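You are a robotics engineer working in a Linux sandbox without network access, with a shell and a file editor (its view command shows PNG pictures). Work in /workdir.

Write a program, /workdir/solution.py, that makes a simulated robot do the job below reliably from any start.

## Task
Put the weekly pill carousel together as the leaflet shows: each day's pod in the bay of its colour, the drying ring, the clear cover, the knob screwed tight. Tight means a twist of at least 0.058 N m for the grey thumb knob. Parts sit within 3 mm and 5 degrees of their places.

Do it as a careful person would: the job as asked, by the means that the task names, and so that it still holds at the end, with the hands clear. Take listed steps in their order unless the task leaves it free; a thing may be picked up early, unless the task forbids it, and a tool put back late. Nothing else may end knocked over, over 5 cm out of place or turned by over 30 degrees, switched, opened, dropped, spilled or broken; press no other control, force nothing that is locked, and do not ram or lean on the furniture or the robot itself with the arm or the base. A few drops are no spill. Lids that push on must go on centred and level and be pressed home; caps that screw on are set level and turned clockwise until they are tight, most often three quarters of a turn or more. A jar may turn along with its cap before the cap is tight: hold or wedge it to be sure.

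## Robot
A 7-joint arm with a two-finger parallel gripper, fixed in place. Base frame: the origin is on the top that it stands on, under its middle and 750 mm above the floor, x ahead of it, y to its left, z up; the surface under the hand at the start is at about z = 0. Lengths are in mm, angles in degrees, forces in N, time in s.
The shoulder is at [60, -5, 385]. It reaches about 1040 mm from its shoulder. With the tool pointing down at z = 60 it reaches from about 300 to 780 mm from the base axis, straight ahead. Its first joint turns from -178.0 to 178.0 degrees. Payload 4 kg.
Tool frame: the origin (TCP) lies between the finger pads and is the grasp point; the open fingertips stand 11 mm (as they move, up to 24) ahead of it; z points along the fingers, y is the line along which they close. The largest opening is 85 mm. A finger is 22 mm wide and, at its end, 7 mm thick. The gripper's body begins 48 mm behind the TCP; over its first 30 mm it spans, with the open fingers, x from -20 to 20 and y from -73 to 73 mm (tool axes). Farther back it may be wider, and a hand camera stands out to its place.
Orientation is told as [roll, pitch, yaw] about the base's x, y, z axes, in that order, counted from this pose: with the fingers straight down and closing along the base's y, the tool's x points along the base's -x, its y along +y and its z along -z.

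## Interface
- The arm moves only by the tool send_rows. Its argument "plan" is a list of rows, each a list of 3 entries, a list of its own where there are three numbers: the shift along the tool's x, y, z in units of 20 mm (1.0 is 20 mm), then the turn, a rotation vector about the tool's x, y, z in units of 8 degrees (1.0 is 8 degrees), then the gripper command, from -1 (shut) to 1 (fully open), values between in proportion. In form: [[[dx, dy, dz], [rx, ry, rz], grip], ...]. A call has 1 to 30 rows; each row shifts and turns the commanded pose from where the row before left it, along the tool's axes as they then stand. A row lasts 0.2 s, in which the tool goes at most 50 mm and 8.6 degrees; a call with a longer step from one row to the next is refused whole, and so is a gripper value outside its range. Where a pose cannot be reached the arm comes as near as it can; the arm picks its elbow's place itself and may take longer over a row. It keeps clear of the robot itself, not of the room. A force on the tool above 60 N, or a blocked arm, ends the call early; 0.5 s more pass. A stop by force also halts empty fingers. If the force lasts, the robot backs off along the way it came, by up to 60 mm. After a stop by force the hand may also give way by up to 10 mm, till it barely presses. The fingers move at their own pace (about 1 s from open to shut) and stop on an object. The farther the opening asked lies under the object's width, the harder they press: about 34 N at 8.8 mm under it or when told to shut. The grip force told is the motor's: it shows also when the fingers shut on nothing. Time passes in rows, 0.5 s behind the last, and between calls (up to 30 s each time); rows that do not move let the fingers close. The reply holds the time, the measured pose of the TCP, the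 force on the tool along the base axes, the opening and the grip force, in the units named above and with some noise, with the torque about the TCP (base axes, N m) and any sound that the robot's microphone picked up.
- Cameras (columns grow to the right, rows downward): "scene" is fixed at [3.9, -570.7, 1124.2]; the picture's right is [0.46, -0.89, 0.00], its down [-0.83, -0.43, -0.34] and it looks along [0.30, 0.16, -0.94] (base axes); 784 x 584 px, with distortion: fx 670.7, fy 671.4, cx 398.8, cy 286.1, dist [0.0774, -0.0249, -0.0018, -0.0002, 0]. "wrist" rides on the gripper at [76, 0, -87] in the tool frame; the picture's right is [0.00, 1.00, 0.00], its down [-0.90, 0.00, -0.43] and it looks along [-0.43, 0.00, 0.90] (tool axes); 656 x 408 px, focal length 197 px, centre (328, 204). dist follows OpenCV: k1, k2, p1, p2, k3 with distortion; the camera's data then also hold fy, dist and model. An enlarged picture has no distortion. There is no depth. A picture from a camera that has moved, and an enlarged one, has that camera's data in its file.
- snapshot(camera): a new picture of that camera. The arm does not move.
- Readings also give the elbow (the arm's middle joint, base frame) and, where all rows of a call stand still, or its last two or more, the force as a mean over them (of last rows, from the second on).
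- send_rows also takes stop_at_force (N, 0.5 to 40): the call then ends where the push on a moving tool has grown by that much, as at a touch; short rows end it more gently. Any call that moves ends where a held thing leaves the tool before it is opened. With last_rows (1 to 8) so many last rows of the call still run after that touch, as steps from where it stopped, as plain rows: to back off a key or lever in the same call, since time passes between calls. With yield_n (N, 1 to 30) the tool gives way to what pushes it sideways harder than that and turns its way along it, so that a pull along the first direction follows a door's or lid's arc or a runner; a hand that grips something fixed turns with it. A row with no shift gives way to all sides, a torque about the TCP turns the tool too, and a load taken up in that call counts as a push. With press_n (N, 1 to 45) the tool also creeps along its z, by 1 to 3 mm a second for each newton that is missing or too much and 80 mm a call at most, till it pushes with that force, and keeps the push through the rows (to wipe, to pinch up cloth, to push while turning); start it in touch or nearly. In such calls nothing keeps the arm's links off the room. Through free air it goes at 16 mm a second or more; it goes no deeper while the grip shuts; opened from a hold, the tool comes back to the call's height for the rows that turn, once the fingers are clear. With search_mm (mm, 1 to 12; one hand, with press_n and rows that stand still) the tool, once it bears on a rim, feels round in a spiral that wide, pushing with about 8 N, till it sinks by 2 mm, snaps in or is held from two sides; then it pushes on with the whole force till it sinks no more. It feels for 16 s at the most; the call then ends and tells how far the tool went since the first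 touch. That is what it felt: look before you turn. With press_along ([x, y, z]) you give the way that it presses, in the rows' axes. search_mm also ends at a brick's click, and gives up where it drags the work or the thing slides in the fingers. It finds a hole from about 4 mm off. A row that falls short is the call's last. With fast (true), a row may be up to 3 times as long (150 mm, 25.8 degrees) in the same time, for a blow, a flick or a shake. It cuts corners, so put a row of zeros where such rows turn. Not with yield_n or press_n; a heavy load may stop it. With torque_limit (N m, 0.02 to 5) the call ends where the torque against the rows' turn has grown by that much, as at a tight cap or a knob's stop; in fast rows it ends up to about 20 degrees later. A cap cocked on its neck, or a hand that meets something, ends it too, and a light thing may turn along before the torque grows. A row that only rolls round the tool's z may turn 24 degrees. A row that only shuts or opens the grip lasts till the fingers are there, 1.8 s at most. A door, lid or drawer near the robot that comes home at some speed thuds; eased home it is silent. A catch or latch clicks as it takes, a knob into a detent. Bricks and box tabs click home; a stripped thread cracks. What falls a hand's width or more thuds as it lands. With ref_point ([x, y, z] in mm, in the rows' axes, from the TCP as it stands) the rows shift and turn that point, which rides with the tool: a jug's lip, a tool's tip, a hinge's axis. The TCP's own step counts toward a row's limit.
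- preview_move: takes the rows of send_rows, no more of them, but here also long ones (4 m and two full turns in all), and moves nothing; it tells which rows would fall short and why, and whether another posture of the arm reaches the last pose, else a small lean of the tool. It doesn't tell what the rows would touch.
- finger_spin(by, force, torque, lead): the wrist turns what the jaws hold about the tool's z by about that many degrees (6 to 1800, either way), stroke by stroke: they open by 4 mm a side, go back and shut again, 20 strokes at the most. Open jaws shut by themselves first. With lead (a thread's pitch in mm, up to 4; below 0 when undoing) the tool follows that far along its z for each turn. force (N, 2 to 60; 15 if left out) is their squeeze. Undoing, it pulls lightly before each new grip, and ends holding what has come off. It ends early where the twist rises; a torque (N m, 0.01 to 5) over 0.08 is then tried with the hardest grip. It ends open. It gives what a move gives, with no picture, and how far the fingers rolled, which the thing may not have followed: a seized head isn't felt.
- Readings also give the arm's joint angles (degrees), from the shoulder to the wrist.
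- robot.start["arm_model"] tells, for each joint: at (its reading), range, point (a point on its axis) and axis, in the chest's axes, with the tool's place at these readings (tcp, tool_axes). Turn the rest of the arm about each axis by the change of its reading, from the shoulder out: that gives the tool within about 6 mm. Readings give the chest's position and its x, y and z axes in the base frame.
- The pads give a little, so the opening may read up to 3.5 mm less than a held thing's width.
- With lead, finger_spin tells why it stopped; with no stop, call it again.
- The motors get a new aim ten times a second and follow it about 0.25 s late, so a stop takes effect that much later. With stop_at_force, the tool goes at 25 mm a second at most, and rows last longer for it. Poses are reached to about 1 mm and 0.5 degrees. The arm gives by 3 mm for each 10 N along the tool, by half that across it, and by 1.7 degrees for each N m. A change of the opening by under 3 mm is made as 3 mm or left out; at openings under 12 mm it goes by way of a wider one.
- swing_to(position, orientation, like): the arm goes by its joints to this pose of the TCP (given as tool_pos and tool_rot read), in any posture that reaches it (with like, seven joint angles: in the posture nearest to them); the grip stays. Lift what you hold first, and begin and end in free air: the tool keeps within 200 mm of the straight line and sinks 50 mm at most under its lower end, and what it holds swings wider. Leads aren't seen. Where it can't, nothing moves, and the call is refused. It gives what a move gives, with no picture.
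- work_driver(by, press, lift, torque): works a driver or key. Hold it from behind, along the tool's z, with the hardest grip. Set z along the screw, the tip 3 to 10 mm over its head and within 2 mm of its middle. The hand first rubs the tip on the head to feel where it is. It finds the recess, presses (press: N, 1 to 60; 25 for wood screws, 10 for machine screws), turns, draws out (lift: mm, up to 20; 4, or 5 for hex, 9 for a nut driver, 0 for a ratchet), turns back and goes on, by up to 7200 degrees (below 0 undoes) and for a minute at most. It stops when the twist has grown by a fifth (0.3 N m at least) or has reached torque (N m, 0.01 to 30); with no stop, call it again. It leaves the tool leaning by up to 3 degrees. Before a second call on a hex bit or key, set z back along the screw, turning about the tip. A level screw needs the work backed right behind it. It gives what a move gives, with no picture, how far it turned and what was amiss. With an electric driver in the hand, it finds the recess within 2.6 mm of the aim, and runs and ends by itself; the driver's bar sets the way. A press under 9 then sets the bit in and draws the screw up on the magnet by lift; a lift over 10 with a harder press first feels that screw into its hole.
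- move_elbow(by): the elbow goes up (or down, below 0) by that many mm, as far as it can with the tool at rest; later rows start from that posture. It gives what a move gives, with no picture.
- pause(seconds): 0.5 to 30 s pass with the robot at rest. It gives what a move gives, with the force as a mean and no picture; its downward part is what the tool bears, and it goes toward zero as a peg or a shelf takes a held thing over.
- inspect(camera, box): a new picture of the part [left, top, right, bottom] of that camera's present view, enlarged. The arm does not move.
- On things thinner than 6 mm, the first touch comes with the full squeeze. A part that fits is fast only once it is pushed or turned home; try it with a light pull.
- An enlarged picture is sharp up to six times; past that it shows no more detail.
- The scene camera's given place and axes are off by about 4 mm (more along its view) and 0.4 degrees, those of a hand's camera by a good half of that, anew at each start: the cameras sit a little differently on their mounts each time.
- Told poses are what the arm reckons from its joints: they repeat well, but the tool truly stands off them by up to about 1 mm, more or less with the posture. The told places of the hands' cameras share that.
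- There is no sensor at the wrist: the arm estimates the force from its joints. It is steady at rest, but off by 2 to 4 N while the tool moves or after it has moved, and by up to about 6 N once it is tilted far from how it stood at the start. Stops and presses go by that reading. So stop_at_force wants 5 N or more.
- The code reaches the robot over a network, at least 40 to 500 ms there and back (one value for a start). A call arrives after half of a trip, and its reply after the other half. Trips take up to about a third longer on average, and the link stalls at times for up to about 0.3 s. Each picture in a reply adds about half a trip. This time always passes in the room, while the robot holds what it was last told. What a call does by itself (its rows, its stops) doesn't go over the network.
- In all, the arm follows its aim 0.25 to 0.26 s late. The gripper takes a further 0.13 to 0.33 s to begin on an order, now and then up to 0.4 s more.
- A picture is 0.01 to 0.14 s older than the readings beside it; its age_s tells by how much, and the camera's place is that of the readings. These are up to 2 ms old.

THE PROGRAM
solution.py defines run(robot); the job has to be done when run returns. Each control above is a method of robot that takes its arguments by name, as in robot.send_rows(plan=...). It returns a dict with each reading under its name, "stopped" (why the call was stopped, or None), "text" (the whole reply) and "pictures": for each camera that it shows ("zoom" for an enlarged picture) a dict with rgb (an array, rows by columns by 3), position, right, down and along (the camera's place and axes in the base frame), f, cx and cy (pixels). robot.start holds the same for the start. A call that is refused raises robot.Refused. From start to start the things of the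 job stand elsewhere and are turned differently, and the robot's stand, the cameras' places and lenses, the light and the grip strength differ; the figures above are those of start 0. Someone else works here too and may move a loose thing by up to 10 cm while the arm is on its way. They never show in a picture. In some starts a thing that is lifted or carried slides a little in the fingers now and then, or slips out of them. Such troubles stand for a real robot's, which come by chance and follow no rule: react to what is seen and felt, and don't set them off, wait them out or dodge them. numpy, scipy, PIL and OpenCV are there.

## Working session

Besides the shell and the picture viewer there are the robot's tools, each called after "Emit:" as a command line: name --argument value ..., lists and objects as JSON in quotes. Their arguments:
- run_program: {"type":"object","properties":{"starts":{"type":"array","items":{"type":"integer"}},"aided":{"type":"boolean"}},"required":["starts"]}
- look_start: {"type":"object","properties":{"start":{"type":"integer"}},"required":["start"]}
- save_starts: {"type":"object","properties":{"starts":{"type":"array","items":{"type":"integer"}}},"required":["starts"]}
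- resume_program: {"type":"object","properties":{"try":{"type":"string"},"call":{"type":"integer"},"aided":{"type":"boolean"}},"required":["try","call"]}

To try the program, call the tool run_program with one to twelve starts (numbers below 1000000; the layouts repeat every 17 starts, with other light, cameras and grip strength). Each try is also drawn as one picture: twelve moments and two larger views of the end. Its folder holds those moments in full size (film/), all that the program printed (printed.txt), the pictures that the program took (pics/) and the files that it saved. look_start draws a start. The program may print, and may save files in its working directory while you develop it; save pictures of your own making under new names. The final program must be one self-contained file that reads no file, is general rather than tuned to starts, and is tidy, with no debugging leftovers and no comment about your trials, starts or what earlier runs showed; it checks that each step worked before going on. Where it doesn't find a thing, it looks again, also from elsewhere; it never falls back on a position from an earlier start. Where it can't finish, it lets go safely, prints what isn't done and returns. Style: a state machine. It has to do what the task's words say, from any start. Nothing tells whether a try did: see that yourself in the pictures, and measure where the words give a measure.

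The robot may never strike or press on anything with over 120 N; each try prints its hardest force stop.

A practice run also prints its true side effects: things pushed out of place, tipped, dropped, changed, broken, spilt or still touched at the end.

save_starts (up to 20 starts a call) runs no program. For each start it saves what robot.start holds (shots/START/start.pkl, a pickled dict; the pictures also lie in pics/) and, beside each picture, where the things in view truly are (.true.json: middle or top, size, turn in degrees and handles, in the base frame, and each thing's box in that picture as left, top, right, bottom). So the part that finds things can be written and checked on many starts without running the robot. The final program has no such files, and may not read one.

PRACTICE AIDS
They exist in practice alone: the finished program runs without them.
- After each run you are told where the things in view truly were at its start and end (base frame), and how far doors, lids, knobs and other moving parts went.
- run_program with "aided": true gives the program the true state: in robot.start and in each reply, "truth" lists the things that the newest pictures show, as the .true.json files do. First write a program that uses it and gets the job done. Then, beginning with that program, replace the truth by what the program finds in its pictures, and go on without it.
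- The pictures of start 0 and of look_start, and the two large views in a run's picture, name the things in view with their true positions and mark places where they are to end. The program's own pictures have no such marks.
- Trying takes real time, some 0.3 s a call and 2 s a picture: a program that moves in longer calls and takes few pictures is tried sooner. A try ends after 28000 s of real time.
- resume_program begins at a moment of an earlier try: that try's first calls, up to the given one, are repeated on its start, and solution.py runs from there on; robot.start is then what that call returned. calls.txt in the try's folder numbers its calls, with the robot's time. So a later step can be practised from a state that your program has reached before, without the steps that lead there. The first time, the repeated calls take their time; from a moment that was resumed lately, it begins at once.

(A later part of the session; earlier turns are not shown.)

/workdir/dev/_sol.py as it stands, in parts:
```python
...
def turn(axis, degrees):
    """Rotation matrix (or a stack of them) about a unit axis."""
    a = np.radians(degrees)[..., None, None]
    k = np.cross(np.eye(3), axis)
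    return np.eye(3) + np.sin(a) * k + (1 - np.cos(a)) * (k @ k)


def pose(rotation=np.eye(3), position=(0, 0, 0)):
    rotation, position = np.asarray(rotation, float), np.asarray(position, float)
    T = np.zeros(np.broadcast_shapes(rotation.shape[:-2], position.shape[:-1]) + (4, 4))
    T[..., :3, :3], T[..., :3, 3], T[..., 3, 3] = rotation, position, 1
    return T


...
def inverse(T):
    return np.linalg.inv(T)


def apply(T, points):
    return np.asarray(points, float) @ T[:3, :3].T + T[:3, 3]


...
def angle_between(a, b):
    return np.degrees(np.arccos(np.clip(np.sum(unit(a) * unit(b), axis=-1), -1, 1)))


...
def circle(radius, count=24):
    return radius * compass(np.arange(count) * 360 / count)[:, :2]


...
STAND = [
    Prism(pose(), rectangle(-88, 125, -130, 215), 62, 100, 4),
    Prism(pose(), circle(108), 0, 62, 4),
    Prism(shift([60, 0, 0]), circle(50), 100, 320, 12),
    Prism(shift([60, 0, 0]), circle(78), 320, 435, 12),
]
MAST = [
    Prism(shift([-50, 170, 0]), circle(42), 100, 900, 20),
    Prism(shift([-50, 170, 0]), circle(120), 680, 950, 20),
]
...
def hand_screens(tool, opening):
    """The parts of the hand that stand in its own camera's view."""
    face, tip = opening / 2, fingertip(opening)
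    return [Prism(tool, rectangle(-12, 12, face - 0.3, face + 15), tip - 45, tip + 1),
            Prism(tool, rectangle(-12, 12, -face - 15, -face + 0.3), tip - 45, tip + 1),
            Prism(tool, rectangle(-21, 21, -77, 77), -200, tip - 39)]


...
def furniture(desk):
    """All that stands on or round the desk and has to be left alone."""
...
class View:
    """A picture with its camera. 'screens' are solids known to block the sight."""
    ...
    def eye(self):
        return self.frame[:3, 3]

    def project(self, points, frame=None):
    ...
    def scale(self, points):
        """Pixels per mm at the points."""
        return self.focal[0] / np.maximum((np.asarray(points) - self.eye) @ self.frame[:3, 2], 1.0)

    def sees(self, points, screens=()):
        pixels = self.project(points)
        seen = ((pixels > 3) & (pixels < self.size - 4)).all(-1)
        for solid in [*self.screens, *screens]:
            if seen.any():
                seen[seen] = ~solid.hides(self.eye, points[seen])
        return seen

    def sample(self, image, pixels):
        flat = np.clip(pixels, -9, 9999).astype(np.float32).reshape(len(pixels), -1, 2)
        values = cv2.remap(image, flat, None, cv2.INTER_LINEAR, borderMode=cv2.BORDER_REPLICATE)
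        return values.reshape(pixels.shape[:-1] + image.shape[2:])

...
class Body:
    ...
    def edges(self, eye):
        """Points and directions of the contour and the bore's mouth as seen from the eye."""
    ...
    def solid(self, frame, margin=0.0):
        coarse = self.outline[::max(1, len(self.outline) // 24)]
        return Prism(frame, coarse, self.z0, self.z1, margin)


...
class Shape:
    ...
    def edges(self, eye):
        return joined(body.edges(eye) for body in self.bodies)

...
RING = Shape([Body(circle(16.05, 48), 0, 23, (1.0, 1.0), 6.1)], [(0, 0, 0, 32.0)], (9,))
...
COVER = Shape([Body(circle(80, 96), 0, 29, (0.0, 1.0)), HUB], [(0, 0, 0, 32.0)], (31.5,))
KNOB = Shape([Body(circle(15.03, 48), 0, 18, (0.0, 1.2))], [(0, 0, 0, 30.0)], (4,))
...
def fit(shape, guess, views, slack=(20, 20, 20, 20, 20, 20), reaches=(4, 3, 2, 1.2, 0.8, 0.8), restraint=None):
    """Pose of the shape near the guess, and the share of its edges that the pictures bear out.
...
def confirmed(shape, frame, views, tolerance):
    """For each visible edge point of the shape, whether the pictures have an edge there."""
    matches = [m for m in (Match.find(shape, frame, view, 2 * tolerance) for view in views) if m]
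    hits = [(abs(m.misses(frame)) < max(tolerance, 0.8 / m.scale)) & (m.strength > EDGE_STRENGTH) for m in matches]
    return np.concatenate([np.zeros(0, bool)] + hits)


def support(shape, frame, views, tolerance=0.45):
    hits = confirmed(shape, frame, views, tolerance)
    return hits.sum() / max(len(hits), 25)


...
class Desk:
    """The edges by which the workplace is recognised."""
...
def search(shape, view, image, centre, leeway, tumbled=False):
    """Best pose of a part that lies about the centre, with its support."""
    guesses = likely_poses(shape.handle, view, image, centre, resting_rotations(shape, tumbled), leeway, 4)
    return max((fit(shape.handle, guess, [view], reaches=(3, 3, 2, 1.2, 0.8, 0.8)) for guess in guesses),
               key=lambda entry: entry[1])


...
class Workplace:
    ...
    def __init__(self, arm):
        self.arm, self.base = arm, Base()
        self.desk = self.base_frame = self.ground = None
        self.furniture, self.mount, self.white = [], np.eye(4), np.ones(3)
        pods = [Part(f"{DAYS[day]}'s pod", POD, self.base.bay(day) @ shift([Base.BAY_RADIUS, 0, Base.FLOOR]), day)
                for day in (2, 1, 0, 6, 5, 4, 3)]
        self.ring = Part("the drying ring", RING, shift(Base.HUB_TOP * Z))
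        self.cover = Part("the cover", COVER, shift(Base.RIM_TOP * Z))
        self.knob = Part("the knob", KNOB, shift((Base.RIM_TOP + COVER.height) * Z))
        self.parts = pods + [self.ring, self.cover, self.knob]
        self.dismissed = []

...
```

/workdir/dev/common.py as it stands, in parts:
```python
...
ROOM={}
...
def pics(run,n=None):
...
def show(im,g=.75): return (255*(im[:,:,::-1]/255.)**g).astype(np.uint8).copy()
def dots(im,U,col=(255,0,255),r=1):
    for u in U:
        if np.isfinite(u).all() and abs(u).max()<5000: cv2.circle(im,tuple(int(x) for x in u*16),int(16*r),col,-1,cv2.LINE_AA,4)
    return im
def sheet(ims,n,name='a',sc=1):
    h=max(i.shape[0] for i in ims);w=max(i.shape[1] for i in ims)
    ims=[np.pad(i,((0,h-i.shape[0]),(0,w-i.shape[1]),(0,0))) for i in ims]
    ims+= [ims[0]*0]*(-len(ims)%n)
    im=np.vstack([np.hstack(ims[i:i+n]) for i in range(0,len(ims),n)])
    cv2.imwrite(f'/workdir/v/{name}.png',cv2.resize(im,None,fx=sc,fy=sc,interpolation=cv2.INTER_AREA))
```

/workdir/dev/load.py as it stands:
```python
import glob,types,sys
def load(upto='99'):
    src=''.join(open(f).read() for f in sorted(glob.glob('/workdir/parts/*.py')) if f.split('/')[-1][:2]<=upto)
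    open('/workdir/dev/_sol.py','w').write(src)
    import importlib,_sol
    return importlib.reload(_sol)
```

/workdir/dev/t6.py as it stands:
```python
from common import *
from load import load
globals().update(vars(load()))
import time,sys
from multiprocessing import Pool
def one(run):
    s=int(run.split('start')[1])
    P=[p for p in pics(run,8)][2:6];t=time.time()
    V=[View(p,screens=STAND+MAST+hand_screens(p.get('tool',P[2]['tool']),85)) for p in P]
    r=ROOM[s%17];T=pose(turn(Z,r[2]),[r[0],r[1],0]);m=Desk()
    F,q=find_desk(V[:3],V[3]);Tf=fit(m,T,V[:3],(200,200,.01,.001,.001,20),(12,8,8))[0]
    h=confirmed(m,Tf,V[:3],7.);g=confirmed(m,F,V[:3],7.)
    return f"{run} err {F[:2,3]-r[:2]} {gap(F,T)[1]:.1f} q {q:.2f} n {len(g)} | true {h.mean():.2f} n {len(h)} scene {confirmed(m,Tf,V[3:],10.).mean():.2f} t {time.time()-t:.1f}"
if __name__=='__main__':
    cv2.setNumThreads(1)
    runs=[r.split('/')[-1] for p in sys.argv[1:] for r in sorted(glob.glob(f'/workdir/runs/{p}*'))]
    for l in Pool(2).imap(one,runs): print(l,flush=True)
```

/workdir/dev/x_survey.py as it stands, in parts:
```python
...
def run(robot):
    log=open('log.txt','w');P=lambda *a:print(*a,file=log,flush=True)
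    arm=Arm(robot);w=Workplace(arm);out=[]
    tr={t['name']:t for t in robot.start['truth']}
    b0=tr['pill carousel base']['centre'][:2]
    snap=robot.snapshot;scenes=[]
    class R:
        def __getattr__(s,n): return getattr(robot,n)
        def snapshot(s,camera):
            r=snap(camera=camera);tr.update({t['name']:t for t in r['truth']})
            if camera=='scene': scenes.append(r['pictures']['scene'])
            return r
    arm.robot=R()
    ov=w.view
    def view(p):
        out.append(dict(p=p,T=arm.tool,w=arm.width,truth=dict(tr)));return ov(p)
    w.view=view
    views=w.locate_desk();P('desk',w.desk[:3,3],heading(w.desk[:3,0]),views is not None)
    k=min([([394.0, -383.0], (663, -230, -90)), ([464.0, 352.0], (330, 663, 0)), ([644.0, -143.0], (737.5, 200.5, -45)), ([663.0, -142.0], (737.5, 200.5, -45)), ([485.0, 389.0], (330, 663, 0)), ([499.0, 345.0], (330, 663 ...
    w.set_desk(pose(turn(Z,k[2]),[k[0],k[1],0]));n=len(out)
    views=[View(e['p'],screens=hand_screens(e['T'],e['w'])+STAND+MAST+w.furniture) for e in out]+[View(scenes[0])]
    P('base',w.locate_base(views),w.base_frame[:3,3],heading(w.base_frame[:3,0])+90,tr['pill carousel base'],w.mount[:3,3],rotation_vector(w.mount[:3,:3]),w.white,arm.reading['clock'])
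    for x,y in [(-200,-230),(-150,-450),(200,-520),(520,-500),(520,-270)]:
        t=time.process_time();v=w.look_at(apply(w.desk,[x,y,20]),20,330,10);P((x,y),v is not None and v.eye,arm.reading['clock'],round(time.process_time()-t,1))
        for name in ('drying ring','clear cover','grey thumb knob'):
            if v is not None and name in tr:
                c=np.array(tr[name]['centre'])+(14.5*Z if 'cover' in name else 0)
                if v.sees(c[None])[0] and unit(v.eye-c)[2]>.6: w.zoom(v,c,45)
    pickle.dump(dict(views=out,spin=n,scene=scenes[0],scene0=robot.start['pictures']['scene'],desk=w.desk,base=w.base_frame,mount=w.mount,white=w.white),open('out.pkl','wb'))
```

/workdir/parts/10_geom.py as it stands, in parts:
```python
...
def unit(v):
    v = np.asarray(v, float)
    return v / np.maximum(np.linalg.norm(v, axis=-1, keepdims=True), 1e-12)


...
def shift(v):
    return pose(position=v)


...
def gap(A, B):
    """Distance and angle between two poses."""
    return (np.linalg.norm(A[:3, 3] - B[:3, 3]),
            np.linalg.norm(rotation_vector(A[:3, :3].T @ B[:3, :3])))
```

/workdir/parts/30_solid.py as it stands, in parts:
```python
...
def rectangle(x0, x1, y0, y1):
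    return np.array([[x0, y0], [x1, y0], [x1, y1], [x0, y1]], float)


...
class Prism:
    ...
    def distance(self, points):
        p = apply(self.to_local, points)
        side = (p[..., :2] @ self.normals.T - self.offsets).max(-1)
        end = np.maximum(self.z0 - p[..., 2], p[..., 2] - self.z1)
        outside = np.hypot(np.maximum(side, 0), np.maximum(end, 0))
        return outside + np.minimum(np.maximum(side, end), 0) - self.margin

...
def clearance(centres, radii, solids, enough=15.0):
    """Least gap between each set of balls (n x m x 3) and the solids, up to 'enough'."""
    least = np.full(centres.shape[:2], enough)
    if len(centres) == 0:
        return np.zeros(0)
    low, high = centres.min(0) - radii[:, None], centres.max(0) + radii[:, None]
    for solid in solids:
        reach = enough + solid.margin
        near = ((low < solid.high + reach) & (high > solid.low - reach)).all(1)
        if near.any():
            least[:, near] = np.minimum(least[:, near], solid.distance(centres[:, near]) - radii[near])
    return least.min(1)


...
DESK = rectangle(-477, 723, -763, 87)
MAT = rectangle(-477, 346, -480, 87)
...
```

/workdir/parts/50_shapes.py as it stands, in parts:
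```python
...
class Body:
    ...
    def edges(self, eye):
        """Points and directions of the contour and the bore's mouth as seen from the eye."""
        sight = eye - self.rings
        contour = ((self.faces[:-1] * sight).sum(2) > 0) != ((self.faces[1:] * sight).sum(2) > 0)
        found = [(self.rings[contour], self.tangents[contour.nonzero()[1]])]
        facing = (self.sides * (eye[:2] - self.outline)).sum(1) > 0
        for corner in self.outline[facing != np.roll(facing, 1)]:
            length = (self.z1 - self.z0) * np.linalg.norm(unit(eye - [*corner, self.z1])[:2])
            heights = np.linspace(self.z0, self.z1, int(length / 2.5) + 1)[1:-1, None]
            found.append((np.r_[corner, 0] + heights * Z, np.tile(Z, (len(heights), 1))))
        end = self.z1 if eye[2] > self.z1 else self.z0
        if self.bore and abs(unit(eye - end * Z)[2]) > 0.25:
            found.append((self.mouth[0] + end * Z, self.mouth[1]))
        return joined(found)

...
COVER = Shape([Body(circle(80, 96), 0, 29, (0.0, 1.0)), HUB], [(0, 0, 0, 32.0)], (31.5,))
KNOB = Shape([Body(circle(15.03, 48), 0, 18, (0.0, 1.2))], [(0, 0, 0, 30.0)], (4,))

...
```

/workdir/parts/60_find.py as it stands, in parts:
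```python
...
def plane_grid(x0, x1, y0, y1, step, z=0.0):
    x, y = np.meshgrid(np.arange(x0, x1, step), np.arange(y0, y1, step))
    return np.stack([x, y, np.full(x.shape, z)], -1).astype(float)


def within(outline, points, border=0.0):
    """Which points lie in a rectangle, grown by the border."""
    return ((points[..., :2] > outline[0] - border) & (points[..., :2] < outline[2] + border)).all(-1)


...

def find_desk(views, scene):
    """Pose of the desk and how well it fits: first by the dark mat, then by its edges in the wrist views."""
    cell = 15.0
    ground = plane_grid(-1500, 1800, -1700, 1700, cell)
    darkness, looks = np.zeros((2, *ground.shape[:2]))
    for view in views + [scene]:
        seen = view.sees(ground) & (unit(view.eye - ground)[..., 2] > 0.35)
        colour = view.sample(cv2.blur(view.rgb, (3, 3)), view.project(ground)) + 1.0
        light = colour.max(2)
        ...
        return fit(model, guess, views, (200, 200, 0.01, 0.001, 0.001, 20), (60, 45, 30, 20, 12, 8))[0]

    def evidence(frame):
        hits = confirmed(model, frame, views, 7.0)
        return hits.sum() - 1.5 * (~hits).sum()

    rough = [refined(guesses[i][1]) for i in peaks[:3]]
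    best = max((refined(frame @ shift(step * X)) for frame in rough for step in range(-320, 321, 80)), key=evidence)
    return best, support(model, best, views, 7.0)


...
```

```bash
cd /workdir/dev && sed -i "s/^if __name__=='__main__':/__name__='__main__';one.__module__='__main__'\nif 1:/" t6.py && export OMP_NUM_THREADS=1 OPENBLAS_NUM_THREADS=1; python3 t6.py 006 007 008
```

```text
006_start0 err [-2.23 -0.32] 0.4 q 0.95 n 388 | true 0.95 n 386 scene 0.54 t 2.9
006_start11 err [ 484.65 -686.85] 31.7 q 0.55 n 235 | true 0.81 n 194 scene 0.93 t 2.5
006_start12 err [0.29 0.7 ] 0.1 q 0.96 n 256 | true 0.96 n 256 scene 0.28 t 2.3
006_start13 err [-0.24  0.43] 0.2 q 0.87 n 375 | true 0.87 n 375 scene 0.95 t 2.8
006_start5 err [ 4.02 -0.95] 0.1 q 0.96 n 222 | true 0.96 n 222 scene 0.62 t 2.3
006_start9 err [-1.36 -1.53] 0.0 q 0.91 n 282 | true 0.87 n 283 scene 0.71 t 2.4
007_start34 err [-1.57 -2.69] 0.0 q 0.98 n 288 | true 0.98 n 288 scene 0.70 t 2.2
007_start35 err [ 3.01 -0.33] 0.2 q 0.93 n 326 | true 0.94 n 326 scene 0.98 t 2.4
007_start36 err [-3.03 -1.91] 0.1 q 0.88 n 277 | true 0.89 n 277 scene 0.77 t 2.4
007_start37 err [-1.42 -1.32] 0.3 q 0.99 n 413 | true 0.99 n 413 scene 0.93 t 2.8
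007_start38 err [6.48 2.65] 0.3 q 0.98 n 211 | true 0.98 n 211 scene 0.47 t 2.3
007_start39 err [ 0.98 -0.74] 0.2 q 0.98 n 403 | true 0.98 n 403 scene 0.61 t 2.5
007_start40 err [-0.9  -0.27] 0.4 q 0.94 n 324 | true 0.93 n 324 scene 0.51 t 2.7
007_start41 err [ 4.37 -5.08] 0.3 q 0.97 n 320 | true 0.94 n 321 scene 0.66 t 2.5
007_start42 err [ 3.57 -2.71] 0.1 q 0.92 n 373 | true 0.96 n 374 scene 0.45 t 2.8
008_start44 err [ 0.27 -1.35] 0.1 q 0.95 n 353 | true 0.96 n 353 scene 0.96 t 2.8
008_start45 err [-0.8  -0.18] 0.0 q 0.85 n 401 | true 0.83 n 401 scene 0.95 t 2.8
008_start48 err [10.12 -0.6 ] 0.4 q 0.94 n 261 | true 0.95 n 260 scene 0.84 t 2.5
008_start49 err [ 1.38 -1.93] 0.3 q 0.93 n 388 | true 0.93 n 388 scene 0.68 t 2.9
008_start50 err [-2.32  6.08] 0.1 q 0.98 n 215 | true 0.98 n 215 scene 0.76 t 2.5
008_start54 err [-2.26  1.14] 0.3 q 0.78 n 446 | true 0.77 n 447 scene 0.88 t 3.0
```

```bash
cd /workdir/dev && python3 - <<'E'
from common import *
from load import load
globals().update(vars(load()))
ims=[]
for run in ('006_start11','008_start54'):
    s=int(run.split('start')[1]);P=pics(run,8)[2:6]
    V=[View(p,screens=STAND+MAST+hand_screens(p.get('tool',P[2]['tool']),85)) for p in P]
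    r=ROOM[s%17];T=pose(turn(Z,r[2]),[r[0],r[1],0]);m=Desk()
    for v in V[:4 if s==11 else 2]:
        p=apply(T,m.edges(apply(inverse(T),v.eye))[0]);p=p[v.sees(p)]
        ims.append(cv2.resize(dots(show(v.rgb),v.project(p)),(656,408)))
sheet(ims,2)
E
```

```text
(no output)
```

View /workdir/v/a.png

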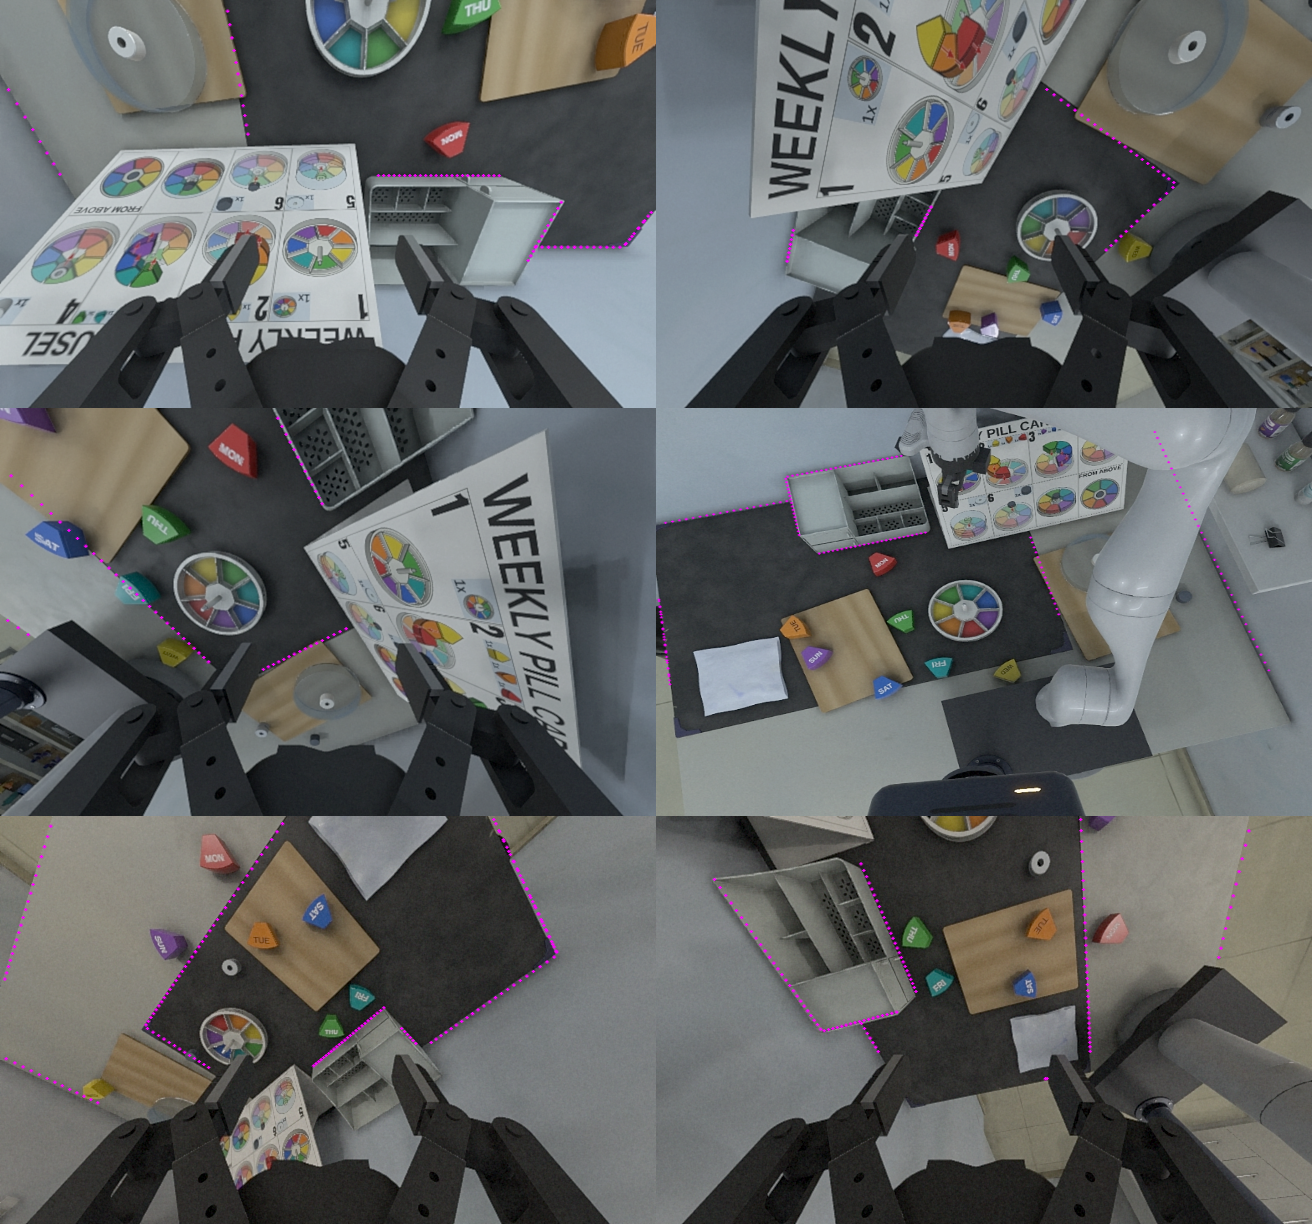

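```bash
cd /workdir/dev && python3 - <<'E'
s=open('/workdir/parts/60_find.py').read()
a=s.index('def find_desk');b=s.index('DAYS = ')
s=s[:a]+'''def guess_desk(views, count):
    """The likeliest poses of the desk, going by its dark mat alone."""
    cell = 15.0
    ground = plane_grid(-1500, 1800, -1700, 1700, cell)
    darkness, looks = np.zeros((2, *ground.shape[:2]))
    for view in views:
        seen = view.sees(ground) & (unit(view.eye - ground)[..., 2] > 0.35)
        colour = view.sample(cv2.blur(view.rgb, (3, 3)), view.project(ground)) + 1.0
        light = colour.max(2)
        seen &= light - colour.min(2) < 0.33 * np.maximum(light, 60)
        darkness += seen * np.tanh(5 * np.log(0.52 * np.percentile(view.rgb.max(2), 80) / light))
        looks += seen
    darkness = np.float32(darkness / np.maximum(looks, 2))
    patch = plane_grid(-840, 841, -840, 841, cell)
    guesses = []
    for yaw in np.arange(0.0, 360.0, 3.0):
        local = patch @ turn(Z, yaw) + Desk.middle
        expected = np.where(within(MAT, local), 1.5, -1.0 * within(DESK, local) - 0.5 * within(MAT, local, 120))
        expected[within(rectangle(-150, 600, -120, 210), local)] = 0
        score = cv2.matchTemplate(darkness, np.float32(expected), cv2.TM_CCORR)
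        spot = np.unravel_index(score.argmax(), score.shape)
        guesses.append((score[spot], pose(turn(Z, yaw), ground[spot] - patch[0, 0]) @ shift(-Desk.middle)))
    scores = np.array([score for score, _ in guesses])
    return [guesses[i][1] for i in np.argsort(-scores) if scores[i] == np.roll(scores, 3 - i)[:7].max()][:count]


def find_desk(views, scene):
    """Pose of the desk and the share of its edges that the wrist's views and the scene camera bear out."""
    model, flat = Desk(), (200, 200, 0.01, 0.001, 0.001, 20)

    def refined(guess):
        return fit(model, guess, views, flat, (60, 45, 30, 20, 12, 8))[0]

    def hits(frame):
        apparent = fit(model, frame, [scene], (4, 4, 4, 0.2, 0.2, 0.2), (25, 12, 8))[0]
        return np.r_[confirmed(model, frame, views, 7.0), confirmed(model, apparent, [scene], 5.0)]

    guesses = guess_desk(views + [scene], 3) + guess_desk([scene], 2) + guess_desk(views, 2)
    rough = distinct(map(refined, guesses))
    fine = distinct(refined(frame @ shift(step * X)) for frame in rough for step in range(-320, 321, 80))
    best = max(fine, key=lambda frame: np.where(hits(frame), 1, -1.5).sum())
    return best, hits(best).sum() / max(len(hits(best)), 200)


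'''+s[b:]
open('/workdir/parts/60_find.py','w').write(s)
s=open('/workdir/parts/10_geom.py').read()
s+='''def distinct(frames, distance=15.0, angle=2.0):
    kept = []
    for frame in frames:
        if not any(near(frame, other, distance, angle) for other in kept):
            kept.append(frame)
    return kept


'''
s=s.replace('''def distinct(''','''def near(A, B, distance, angle):
    return bool(np.all(np.less(gap(A, B), (distance, angle))))


def distinct(''')
open('/workdir/parts/10_geom.py','w').write(s)
s=open('/workdir/parts/30_solid.py').read()
s=s.replace("near = ((low","close = ((low").replace("if near.any():","if close.any():").replace("least[:, near] = np.minimum(least[:, near], solid.distance(centres[:, near]) - radii[near])","least[:, close] = np.minimum(least[:, close], solid.distance(centres[:, close]) - radii[close])")
open('/workdir/parts/30_solid.py','w').write(s)
E
cat > t6.py <<'E'
from common import *
from load import load
S=load();globals().update(vars(S))
import time,sys,inspect
exec(inspect.getsource(S.find_desk).replace("    return best,","    return [(f,hits(f)) for f in fine],best,"))
from multiprocessing import Pool
def one(run):
    s=int(run.split('start')[1])
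    P=[p for p in pics(run,8)][2:6];t=time.time()
    V=[View(p,screens=STAND+MAST+hand_screens(p.get('tool',P[2]['tool']),85)) for p in P]
    r=ROOM[s%17];T=pose(turn(Z,r[2]),[r[0],r[1],0]);m=Desk()
    A,F,q=find_desk(V[:3],V[3]);ev=lambda h:np.where(h,1,-1.5).sum()
    W=max([a for a in A if not near(a[0],T,25,3)],key=lambda a:ev(a[1]))
    return f"{run} err {F[:2,3]-r[:2]} q {q:.2f} ev {max(ev(a[1]) for a in A)} | wrong {ev(W[1])} {W[1].mean():.2f} {np.array(gap(W[0],T)).astype(int)} t {time.time()-t:.1f}"
__name__='__main__';one.__module__='__main__'
cv2.setNumThreads(1)
runs=[r.split('/')[-1] for p in sys.argv[1:] for r in sorted(glob.glob(f'/workdir/runs/{p}*'))]
for l in Pool(2).imap(one,runs): print(l,flush=True)
E
export OMP_NUM_THREADS=1 OPENBLAS_NUM_THREADS=1; python3 t6.py 006 007 008
```

```text
006_start0 err [-2.23 -0.32] q 0.94 ev 512.0 | wrong 136.0 0.70 [95  0] t 4.4
006_start11 err [-1.25  1.05] q 0.88 ev 253.0 | wrong 34.0 0.63 [185   2] t 6.6
006_start12 err [0.29 0.7 ] q 0.90 ev 211.0 | wrong 180.0 0.86 [34  0] t 5.4
006_start13 err [-0.24  0.43] q 0.89 ev 374.0 | wrong 260.0 0.79 [99  0] t 6.4
006_start5 err [ 4.01 -0.95] q 0.90 ev 262.0 | wrong 190.5 0.81 [156   0] t 6.3
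006_start9 err [-1.22 -1.54] q 0.87 ev 318.0 | wrong 169.5 0.75 [80  0] t 6.2
007_start34 err [-1.57 -2.69] q 0.95 ev 492.0 | wrong 129.5 0.69 [92  0] t 6.0
007_start35 err [ 3.01 -0.33] q 0.92 ev 418.0 | wrong 350.5 0.86 [47  0] t 4.6
007_start36 err [-3.03 -1.91] q 0.85 ev 302.0 | wrong 163.5 0.87 [1276  179] t 4.4
007_start37 err [-1.42 -1.31] q 0.93 ev 569.5 | wrong 369.0 0.83 [36  0] t 5.8
007_start38 err [6.48 2.65] q 0.94 ev 363.0 | wrong 247.0 0.83 [25  0] t 5.1
007_start39 err [ 0.98 -0.74] q 0.88 ev 405.0 | wrong 317.5 0.82 [77  0] t 6.5
007_start40 err [-0.9  -0.27] q 0.92 ev 449.0 | wrong 46.5 0.63 [156   0] t 5.4
007_start41 err [ 4.38 -5.09] q 0.91 ev 406.0 | wrong 215.0 0.76 [100   0] t 6.9
007_start42 err [ 3.57 -2.71] q 0.92 ev 366.5 | wrong 244.0 0.80 [83  0] t 5.7
008_start44 err [ 0.27 -1.35] q 0.92 ev 455.5 | wrong 223.0 0.75 [99  0] t 4.7
008_start45 err [-0.8  -0.18] q 0.87 ev 385.0 | wrong 123.0 0.70 [156   0] t 5.3
008_start48 err [10.12 -0.6 ] q 0.96 ev 448.0 | wrong 298.0 0.84 [32  0] t 5.4
008_start49 err [ 1.38 -1.94] q 0.89 ev 465.5 | wrong 174.5 0.71 [49  0] t 5.2
008_start50 err [-2.32  6.08] q 0.97 ev 314.0 | wrong 237.5 0.87 [57  0] t 5.8
008_start54 err [-2.26  1.14] q 0.83 ev 369.0 | wrong 204.0 0.71 [165   0] t 5.3
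```

```bash
cd /workdir/dev && cat > t8.py <<'E'
from common import *
from load import load
globals().update(vars(load()))
import time
ims=[]
for run in '007_start36 007_start40 007_start42 008_start44 008_start45 008_start48 008_start50 008_start54'.split():
    D=pickle.load(open(f'/workdir/runs/{run}/out.pkl','rb'));F=furniture(D['desk'])
    for e in D['views']:
        v=View(e['p'],D['mount'],hand_screens(e['T'],e['w'])+STAND+MAST+F)
        if e['p']['f']<230: wide=v;continue
        for n,sh in (('drying ring',RING),('clear cover',COVER),('grey thumb knob',KNOB)):
            if n not in e['truth']: continue
            t=e['truth'][n];c=np.array(t['centre'])+(14.5*Z if 'cover' in n else 0)
            if np.linalg.norm((v.project(c)-v.size/2)/v.size)>.12: continue
            c0=c+(v.eye-c)*(25-c[2])/(v.eye[2]-c[2])+[3,-4,0];o=[]
            t0=time.time()
            for k in (RING,COVER,KNOB):
                cc=c0+(v.eye-c0)*(k.middle[2]+5-25)/(v.eye[2]-25)
                f,q=search(k,v,v.channels/2,cc,22)
                o.append(f"{q:.2f} z{f[2,3]:5.1f} t{angle_between(f[:3,2],Z):3.0f}"+(f" sk{support(k.bodies[0],f,[wide],2.):.2f}" if k is COVER else ''))
                if k is sh: best=f
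            u=v.project(c).astype(int);h=int(30*v.scale(c))
            im=dots(show(v.rgb),v.project(apply(best,sh.handle.edges(apply(inverse(best),v.eye))[0])),r=1.5)
            im=cv2.resize(cv2.getRectSubPix(im,(2*h,2*h),tuple(map(float,u))),(150,150),interpolation=cv2.INTER_AREA);cv2.putText(im,str(len(ims)),(2,12),0,.45,(0,255,255))
            print(len(ims),run[-2:],n[-4:],f"d{np.linalg.norm(v.eye-c):.0f} a{angle_between(v.eye-c,Z):.0f} tilt{t['tilt']} |",' | '.join(o),'| err',(apply(best,sh.middle)-c).round(0));ims.append(im)
sheet(ims,9)
E
python3 t8.py
```

```text
0 36 ring d402 a38 tilt1 | 1.00 z 11.5 t  1 | 0.58 z  3.1 t  3 sk0.20 | 0.82 z 13.4 t 44 | err [ 1. -1.  1.]
1 36 over d430 a47 tilt4 | 0.66 z  4.7 t 11 | 0.99 z  6.4 t  4 sk0.86 | 0.66 z 31.4 t  1 | err [ 1. -1.  2.]
2 36 knob d346 a19 tilt0 | 0.50 z-11.8 t 42 | 0.48 z  5.2 t 42 sk0.06 | 1.00 z -3.4 t  0 | err [ 2. -0. -3.]
3 36 over d310 a21 tilt4 | 0.82 z 10.8 t  2 | 0.98 z  3.6 t  4 sk1.00 | 0.88 z 20.5 t 26 | err [ 1. -0. -1.]
4 36 over d327 a28 tilt4 | 0.70 z  7.1 t  3 | 0.95 z  4.9 t  4 sk0.91 | 0.74 z -0.0 t 37 | err [ 1. -0.  0.]
5 36 knob d391 a35 tilt0 | 0.54 z  6.1 t 31 | 0.56 z  2.7 t 31 sk0.14 | 1.00 z -1.9 t  2 | err [ 0.  0. -2.]
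6 40 ring d324 a6 tilt0 | 1.00 z  1.1 t  0 | 0.85 z-17.0 t  1 sk0.14 | 1.00 z 26.1 t  1 | err [ 1. -1.  1.]
7 40 over d411 a44 tilt0 | 0.71 z -2.1 t  6 | 1.00 z  9.7 t  0 sk0.83 | 0.69 z  3.2 t 27 | err [0. 0. 1.]
8 40 knob d339 a15 tilt26 | 0.53 z -9.4 t 19 | 0.55 z -4.4 t 26 sk0.04 | 0.92 z  6.1 t 24 | err [ 1.  0. -1.]
9 40 over d316 a20 tilt0 | 0.85 z  4.7 t 19 | 0.90 z  9.1 t  0 sk0.89 | 0.94 z 35.7 t 23 | err [-0.  0.  1.]
10 40 knob d362 a25 tilt26 | 0.45 z-10.9 t 10 | 0.55 z -4.0 t 10 sk0.04 | 1.00 z  3.7 t 24 | err [-1. -1. -3.]
11 42 over d481 a52 tilt0 | 0.70 z  6.4 t  3 | 1.00 z  8.6 t  0 sk0.83 | 0.63 z 17.3 t 10 | err [0. 1. 0.]
12 42 knob d367 a25 tilt0 | 0.62 z-10.9 t 16 | 0.62 z  7.8 t 29 sk0.38 | 1.00 z -3.3 t  2 | err [ 0.  1. -3.]
13 42 ring d341 a19 tilt0 | 0.96 z  0.5 t  0 | 0.70 z-11.4 t  1 sk0.21 | 0.94 z  3.5 t 25 | err [-1. -1.  0.]
14 42 over d309 a15 tilt0 | 0.91 z 10.6 t 14 | 0.93 z  6.3 t  1 sk1.00 | 0.73 z 15.7 t 22 | err [-1.  0. -2.]
15 44 ring d525 a51 tilt0 | 0.95 z -1.5 t  0 | 0.72 z  9.9 t  6 sk0.19 | 0.78 z 18.0 t 13 | err [ 2.  1. -2.]
16 44 over d487 a53 tilt0 | 0.53 z  8.3 t  3 | 1.00 z  8.6 t  0 sk0.98 | 0.63 z  4.6 t 17 | err [-0.  1.  0.]
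17 44 knob d415 a37 tilt0 | 0.55 z  9.6 t 34 | 0.50 z -6.2 t 39 sk0.03 | 0.98 z -2.5 t  4 | err [ 1.  0. -3.]
18 44 ring d353 a29 tilt0 | 0.92 z -1.4 t  1 | 0.75 z  4.4 t  8 sk0.03 | 0.90 z 18.3 t 29 | err [ 1.  0. -2.]
19 44 knob d311 a2 tilt0 | 0.53 z-25.7 t  6 | 0.46 z -0.6 t 29 sk0.06 | 0.94 z -1.4 t  1 | err [-0.  1. -1.]
20 44 over d300 a24 tilt0 | 0.83 z 14.2 t  4 | 0.99 z  7.4 t  1 sk0.87 | 0.90 z 21.8 t 31 | err [-0.  0. -1.]
21 44 knob d372 a33 tilt0 | 0.56 z-22.8 t  7 | 0.51 z -9.0 t 38 sk0.16 | 1.00 z -0.8 t  3 | err [-0. -1. -1.]
22 45 ring d329 a10 tilt0 | 0.99 z  8.2 t  1 | 0.84 z -8.3 t  1 sk0.30 | 0.96 z 19.7 t 10 | err [ 0. -1. -1.]
23 45 knob d369 a24 tilt0 | 0.68 z  2.9 t 30 | 0.57 z -0.5 t 36 sk0.33 | 1.00 z -2.9 t  1 | err [ 2. -1. -3.]
24 45 ring d414 a38 tilt0 | 0.94 z  8.7 t  0 | 0.67 z  2.6 t  2 sk0.26 | 0.79 z -0.0 t 14 | err [ 1. -1. -1.]
25 45 over d302 a6 tilt0 | 0.82 z 18.9 t  8 | 0.94 z  0.2 t  9 sk0.34 | 0.80 z 15.2 t 32 | err [-2. -0. -9.]
26 45 knob d411 a35 tilt0 | 0.59 z  8.0 t 36 | 0.62 z  3.8 t 33 sk0.23 | 0.98 z -2.5 t  5 | err [ 1. -1. -3.]
27 48 over d484 a51 tilt6 | 0.62 z  2.8 t 13 | 1.00 z  8.9 t  7 sk0.85 | 0.64 z 16.0 t  7 | err [1. 0. 0.]
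28 48 knob d436 a40 tilt0 | 0.62 z 13.1 t 35 | 0.64 z  4.0 t 38 sk0.10 | 1.00 z 10.6 t  2 | err [ 3. -1. -0.]
29 48 ring d356 a24 tilt0 | 0.91 z-11.3 t  7 | 0.70 z  2.3 t 13 sk0.16 | 0.98 z -3.3 t 29 | err [  3.  -8. -12.]
30 48 knob d317 a3 tilt0 | 0.65 z-20.5 t  2 | 0.57 z 13.1 t 30 sk0.26 | 1.00 z  5.5 t  1 | err [ 1. -1. -5.]
31 48 over d296 a11 tilt6 | 0.85 z  5.3 t 14 | 1.00 z  8.4 t  7 sk0.93 | 0.86 z 19.1 t 22 | err [ 1.  1. -0.]
32 50 knob d380 a29 tilt0 | 0.50 z  1.5 t 23 | 0.45 z  8.3 t 36 sk0.12 | 1.00 z -1.4 t  1 | err [-1. -1. -1.]
33 50 ring d379 a38 tilt27 | 1.00 z  7.4 t 27 | 0.69 z-10.0 t 27 sk0.34 | 0.79 z  8.1 t 33 | err [-1.  1.  1.]
34 50 over d376 a44 tilt1 | 0.70 z  1.3 t  6 | 1.00 z  9.5 t  1 sk0.87 | 0.79 z-12.5 t 24 | err [-0.  0. -0.]
35 50 knob d312 a9 tilt0 | 0.57 z-25.4 t  8 | 0.52 z  1.9 t 35 sk0.14 | 0.98 z -6.1 t 10 | err [-1.  3. -6.]
36 50 ring d313 a16 tilt27 | 1.00 z  7.6 t 27 | 0.60 z -9.9 t 26 sk0.39 | 0.77 z -0.0 t 29 | err [-1.  1.  1.]
37 50 over d293 a22 tilt1 | 0.85 z 16.6 t  2 | 0.98 z  8.9 t  1 sk0.91 | 0.72 z 13.9 t 23 | err [-1. -0. -1.]
38 54 ring d423 a44 tilt0 | 1.00 z  1.8 t  0 | 0.72 z -0.9 t  3 sk0.29 | 0.93 z 34.0 t  8 | err [-0.  0.  1.]
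39 54 ring d369 a27 tilt0 | 1.00 z  1.1 t  0 | 0.73 z -0.6 t  5 sk0.42 | 0.88 z -9.4 t 32 | err [-0. -1.  1.]
40 54 knob d361 a25 tilt0 | 0.66 z  5.8 t 33 | 0.63 z  8.2 t 36 sk0.41 | 0.96 z -1.6 t  0 | err [ 0.  2. -2.]
41 54 over d318 a24 tilt6 | 0.80 z 11.1 t  6 | 0.95 z  7.7 t  7 sk0.92 | 0.86 z 11.5 t 27 | err [ 1. -0. -1.]
```

View /workdir/v/a.png

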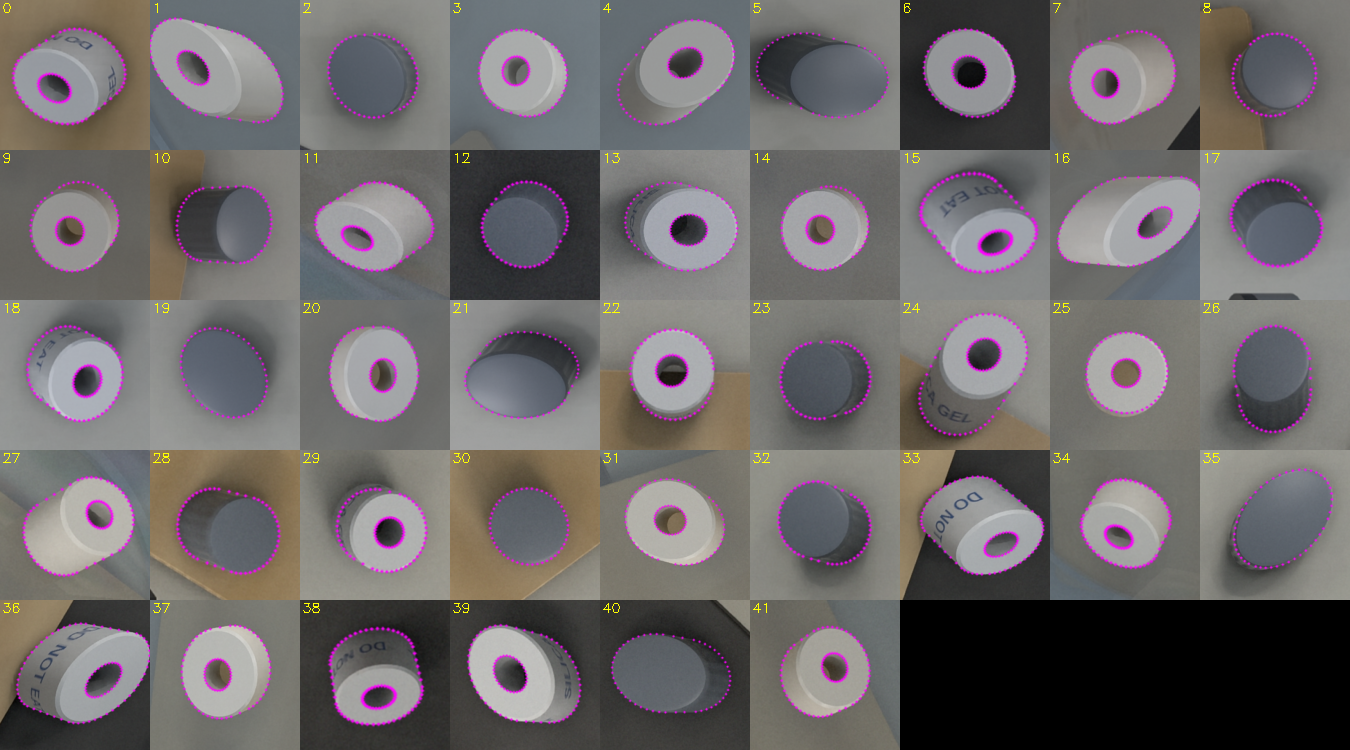

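```bash
cd /workdir/dev && python3 - <<'E'
s=open('/workdir/parts/50_shapes.py').read()
s=s.replace('''        contour = ((self.faces[:-1] * sight).sum(2) > 0) != ((self.faces[1:] * sight).sum(2) > 0)
        found = [(self.rings[contour], self.tangents[contour.nonzero()[1]])]''','''        below, above = (self.faces[:-1] * sight).sum(2) > 0, (self.faces[1:] * sight).sum(2) > 0
        shown = below != above
        shown[2] |= below[2] & above[2]
        found = [(self.rings[shown], self.tangents[shown.nonzero()[1]])]''')
s=s.replace("circle(15.03, 48)","circle(14.93, 48)")
open('/workdir/parts/50_shapes.py','w').write(s)
E
python3 t8.py | cut -c1-140; python3 - <<'E'
from common import *
D=pickle.load(open('/workdir/runs/004_start8/out.pkl','rb'))
print(type(D),len(D)); e=D[0] if isinstance(D,list) else D; print(e.keys() if hasattr(e,'keys') else e)
E
```

```text
0 36 ring d402 a38 tilt1 | 0.99 z 11.7 t  1 | 0.74 z -5.5 t  1 sk0.23 | 0.59 z 15.9 t  7 | err [ 1. -1.  1.]
1 36 over d430 a47 tilt4 | 0.57 z  4.8 t  5 | 0.98 z  6.4 t  4 sk0.88 | 0.66 z 30.5 t  3 | err [ 0. -1.  2.]
2 36 knob d346 a19 tilt0 | 0.50 z  3.0 t 27 | 0.52 z-14.4 t 31 sk0.13 | 0.96 z -4.1 t  3 | err [ 2. -0. -4.]
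3 36 over d310 a21 tilt4 | 0.82 z  9.5 t  2 | 0.94 z  4.5 t  4 sk0.94 | 0.75 z 29.8 t 23 | err [ 1. -0. -0.]
4 36 over d327 a28 tilt4 | 0.65 z 10.7 t  3 | 0.94 z  4.9 t  4 sk0.88 | 0.58 z  2.6 t 30 | err [ 1. -0.  0.]
5 36 knob d391 a35 tilt0 | 0.54 z 10.3 t 34 | 0.52 z -8.7 t 32 sk0.08 | 0.99 z  0.2 t  3 | err [1. 1. 0.]
6 40 ring d324 a6 tilt0 | 0.97 z  1.4 t  0 | 0.79 z-16.8 t  1 sk0.12 | 0.94 z 28.4 t  0 | err [ 1. -1.  1.]
7 40 over d411 a44 tilt0 | 0.67 z -2.2 t  9 | 1.00 z  9.7 t  0 sk0.87 | 0.55 z  4.8 t  2 | err [0. 0. 1.]
8 40 knob d339 a15 tilt26 | 0.65 z-31.5 t 26 | 0.49 z  0.5 t 20 sk0.04 | 0.96 z  1.2 t 29 | err [ 2. -1. -6.]
9 40 over d316 a20 tilt0 | 0.74 z 16.0 t 20 | 0.87 z  9.3 t  0 sk0.92 | 0.83 z 42.2 t 22 | err [-0.  0.  1.]
10 40 knob d362 a25 tilt26 | 0.64 z-24.8 t 28 | 0.53 z-13.2 t 17 sk0.11 | 0.95 z  8.9 t 29 | err [1. 0. 2.]
11 42 over d481 a52 tilt0 | 0.66 z  5.6 t  5 | 0.99 z  8.7 t  0 sk0.81 | 0.66 z 18.0 t  5 | err [-0.  1.  0.]
12 42 knob d367 a25 tilt0 | 0.60 z  9.7 t 29 | 0.62 z  4.9 t 20 sk0.39 | 1.00 z -2.6 t  3 | err [ 0.  1. -3.]
13 42 ring d341 a19 tilt0 | 0.96 z  0.5 t  0 | 0.75 z-16.0 t  9 sk0.12 | 0.92 z 14.4 t 20 | err [-1. -1.  0.]
14 42 over d309 a15 tilt0 | 0.81 z 13.8 t  3 | 0.89 z  8.9 t  0 sk1.00 | 0.92 z 45.5 t 12 | err [-1. -0.  0.]
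15 44 ring d525 a51 tilt0 | 0.94 z -1.3 t  0 | 0.65 z -0.9 t  4 sk0.07 | 0.74 z 25.6 t  0 | err [ 2.  1. -2.]
16 44 over d487 a53 tilt0 | 0.52 z  4.5 t  5 | 0.98 z  8.7 t  0 sk0.92 | 0.60 z 20.2 t  5 | err [-0.  1.  0.]
17 44 knob d415 a37 tilt0 | 0.60 z 10.3 t 37 | 0.56 z -6.6 t 37 sk0.06 | 0.95 z -0.2 t  3 | err [ 0.  1. -0.]
18 44 ring d353 a29 tilt0 | 0.93 z -0.6 t  0 | 0.75 z-17.2 t  3 sk0.05 | 0.68 z  4.4 t 29 | err [ 0.  0. -1.]
19 44 knob d311 a2 tilt0 | 0.60 z-27.4 t  5 | 0.47 z-17.9 t 13 sk0.09 | 0.96 z  0.0 t  5 | err [ 0. -0.  0.]
20 44 over d300 a24 tilt0 | 0.78 z 13.3 t  1 | 0.97 z  7.9 t  1 sk0.90 | 0.70 z 28.2 t 28 | err [-0.  0. -1.]
21 44 knob d372 a33 tilt0 | 0.54 z-26.0 t  5 | 0.57 z-11.0 t 30 sk0.15 | 0.94 z -0.1 t  3 | err [-0. -1. -0.]
22 45 ring d329 a10 tilt0 | 0.98 z  9.1 t  0 | 0.98 z-10.5 t  2 sk0.24 | 0.90 z 29.2 t 14 | err [ 0. -1. -0.]
23 45 knob d369 a24 tilt0 | 0.59 z  4.2 t 21 | 0.50 z-11.4 t 22 sk0.22 | 0.97 z -2.8 t  3 | err [ 2. -1. -3.]
24 45 ring d414 a38 tilt0 | 0.94 z  8.8 t  0 | 0.77 z-19.2 t  3 sk0.24 | 0.82 z 14.7 t  2 | err [ 1. -1. -1.]
25 45 over d302 a6 tilt0 | 0.78 z 20.0 t 10 | 0.94 z  0.6 t  9 sk0.34 | 0.61 z 17.9 t 34 | err [-2. -0. -8.]
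26 45 knob d411 a35 tilt0 | 0.54 z 10.2 t 29 | 0.62 z -5.8 t 35 sk0.22 | 0.97 z -1.1 t  3 | err [ 1. -0. -1.]
27 48 over d484 a51 tilt6 | 0.59 z  8.6 t  9 | 0.99 z  8.9 t  7 sk0.81 | 0.65 z 19.1 t  5 | err [1. 0. 0.]
28 48 knob d436 a40 tilt0 | 0.59 z 22.0 t 38 | 0.67 z  5.2 t 38 sk0.16 | 0.95 z 13.7 t  2 | err [ 0. -2.  3.]
29 48 ring d356 a24 tilt0 | 0.90 z  0.2 t  1 | 0.82 z-25.4 t  4 sk0.09 | 0.75 z  8.3 t 26 | err [ 1. -2. -0.]
30 48 knob d317 a3 tilt0 | 0.64 z-15.3 t 12 | 0.57 z-13.6 t 21 sk0.28 | 1.00 z  7.2 t  1 | err [ 1. -1. -4.]
31 48 over d296 a11 tilt6 | 0.96 z  7.3 t 10 | 0.99 z  8.4 t  7 sk0.94 | 0.88 z 34.6 t 10 | err [ 1.  1. -0.]
32 50 knob d380 a29 tilt0 | 0.53 z  9.0 t 26 | 0.52 z -4.2 t 34 sk0.10 | 1.00 z -1.0 t  3 | err [-1. -1. -1.]
33 50 ring d379 a38 tilt27 | 1.00 z  7.5 t 27 | 0.76 z-10.6 t 28 sk0.33 | 0.61 z  5.9 t 24 | err [-1.  1.  1.]
34 50 over d376 a44 tilt1 | 0.61 z  1.3 t  8 | 0.99 z  9.6 t  1 sk0.88 | 0.62 z 25.1 t  5 | err [-0.  0.  0.]
35 50 knob d312 a9 tilt0 | 0.61 z-27.5 t  9 | 0.61 z-22.3 t 20 sk0.29 | 0.98 z -3.5 t  9 | err [-2.  2. -4.]
36 50 ring d313 a16 tilt27 | 1.00 z  7.6 t 27 | 0.65 z-10.9 t 28 sk0.37 | 0.58 z  6.5 t 27 | err [-1.  1.  1.]
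37 50 over d293 a22 tilt1 | 0.83 z 15.0 t  2 | 0.96 z  9.3 t  1 sk0.90 | 0.70 z 32.6 t 24 | err [-1. -0. -0.]
38 54 ring d423 a44 tilt0 | 0.99 z  1.9 t  0 | 0.90 z-16.5 t  0 sk0.37 | 0.89 z 27.3 t  1 | err [-0.  0.  1.]
39 54 ring d369 a27 tilt0 | 1.00 z  1.3 t  0 | 0.62 z -7.5 t  5 sk0.49 | 0.73 z  5.2 t 28 | err [ 0. -1.  1.]
40 54 knob d361 a25 tilt0 | 0.60 z  8.1 t 27 | 0.63 z 12.3 t 27 sk0.50 | 0.95 z -1.7 t  3 | err [ 0.  2. -2.]
41 54 over d318 a24 tilt6 | 0.77 z 10.1 t  6 | 0.95 z  8.1 t  7 sk0.86 | 0.65 z 12.9 t 26 | err [ 1. -0. -1.]
<class 'list'> 74
dict_keys(['T', 'q', 'width', 'full', 'zoom', 'truth', 'name'])
```

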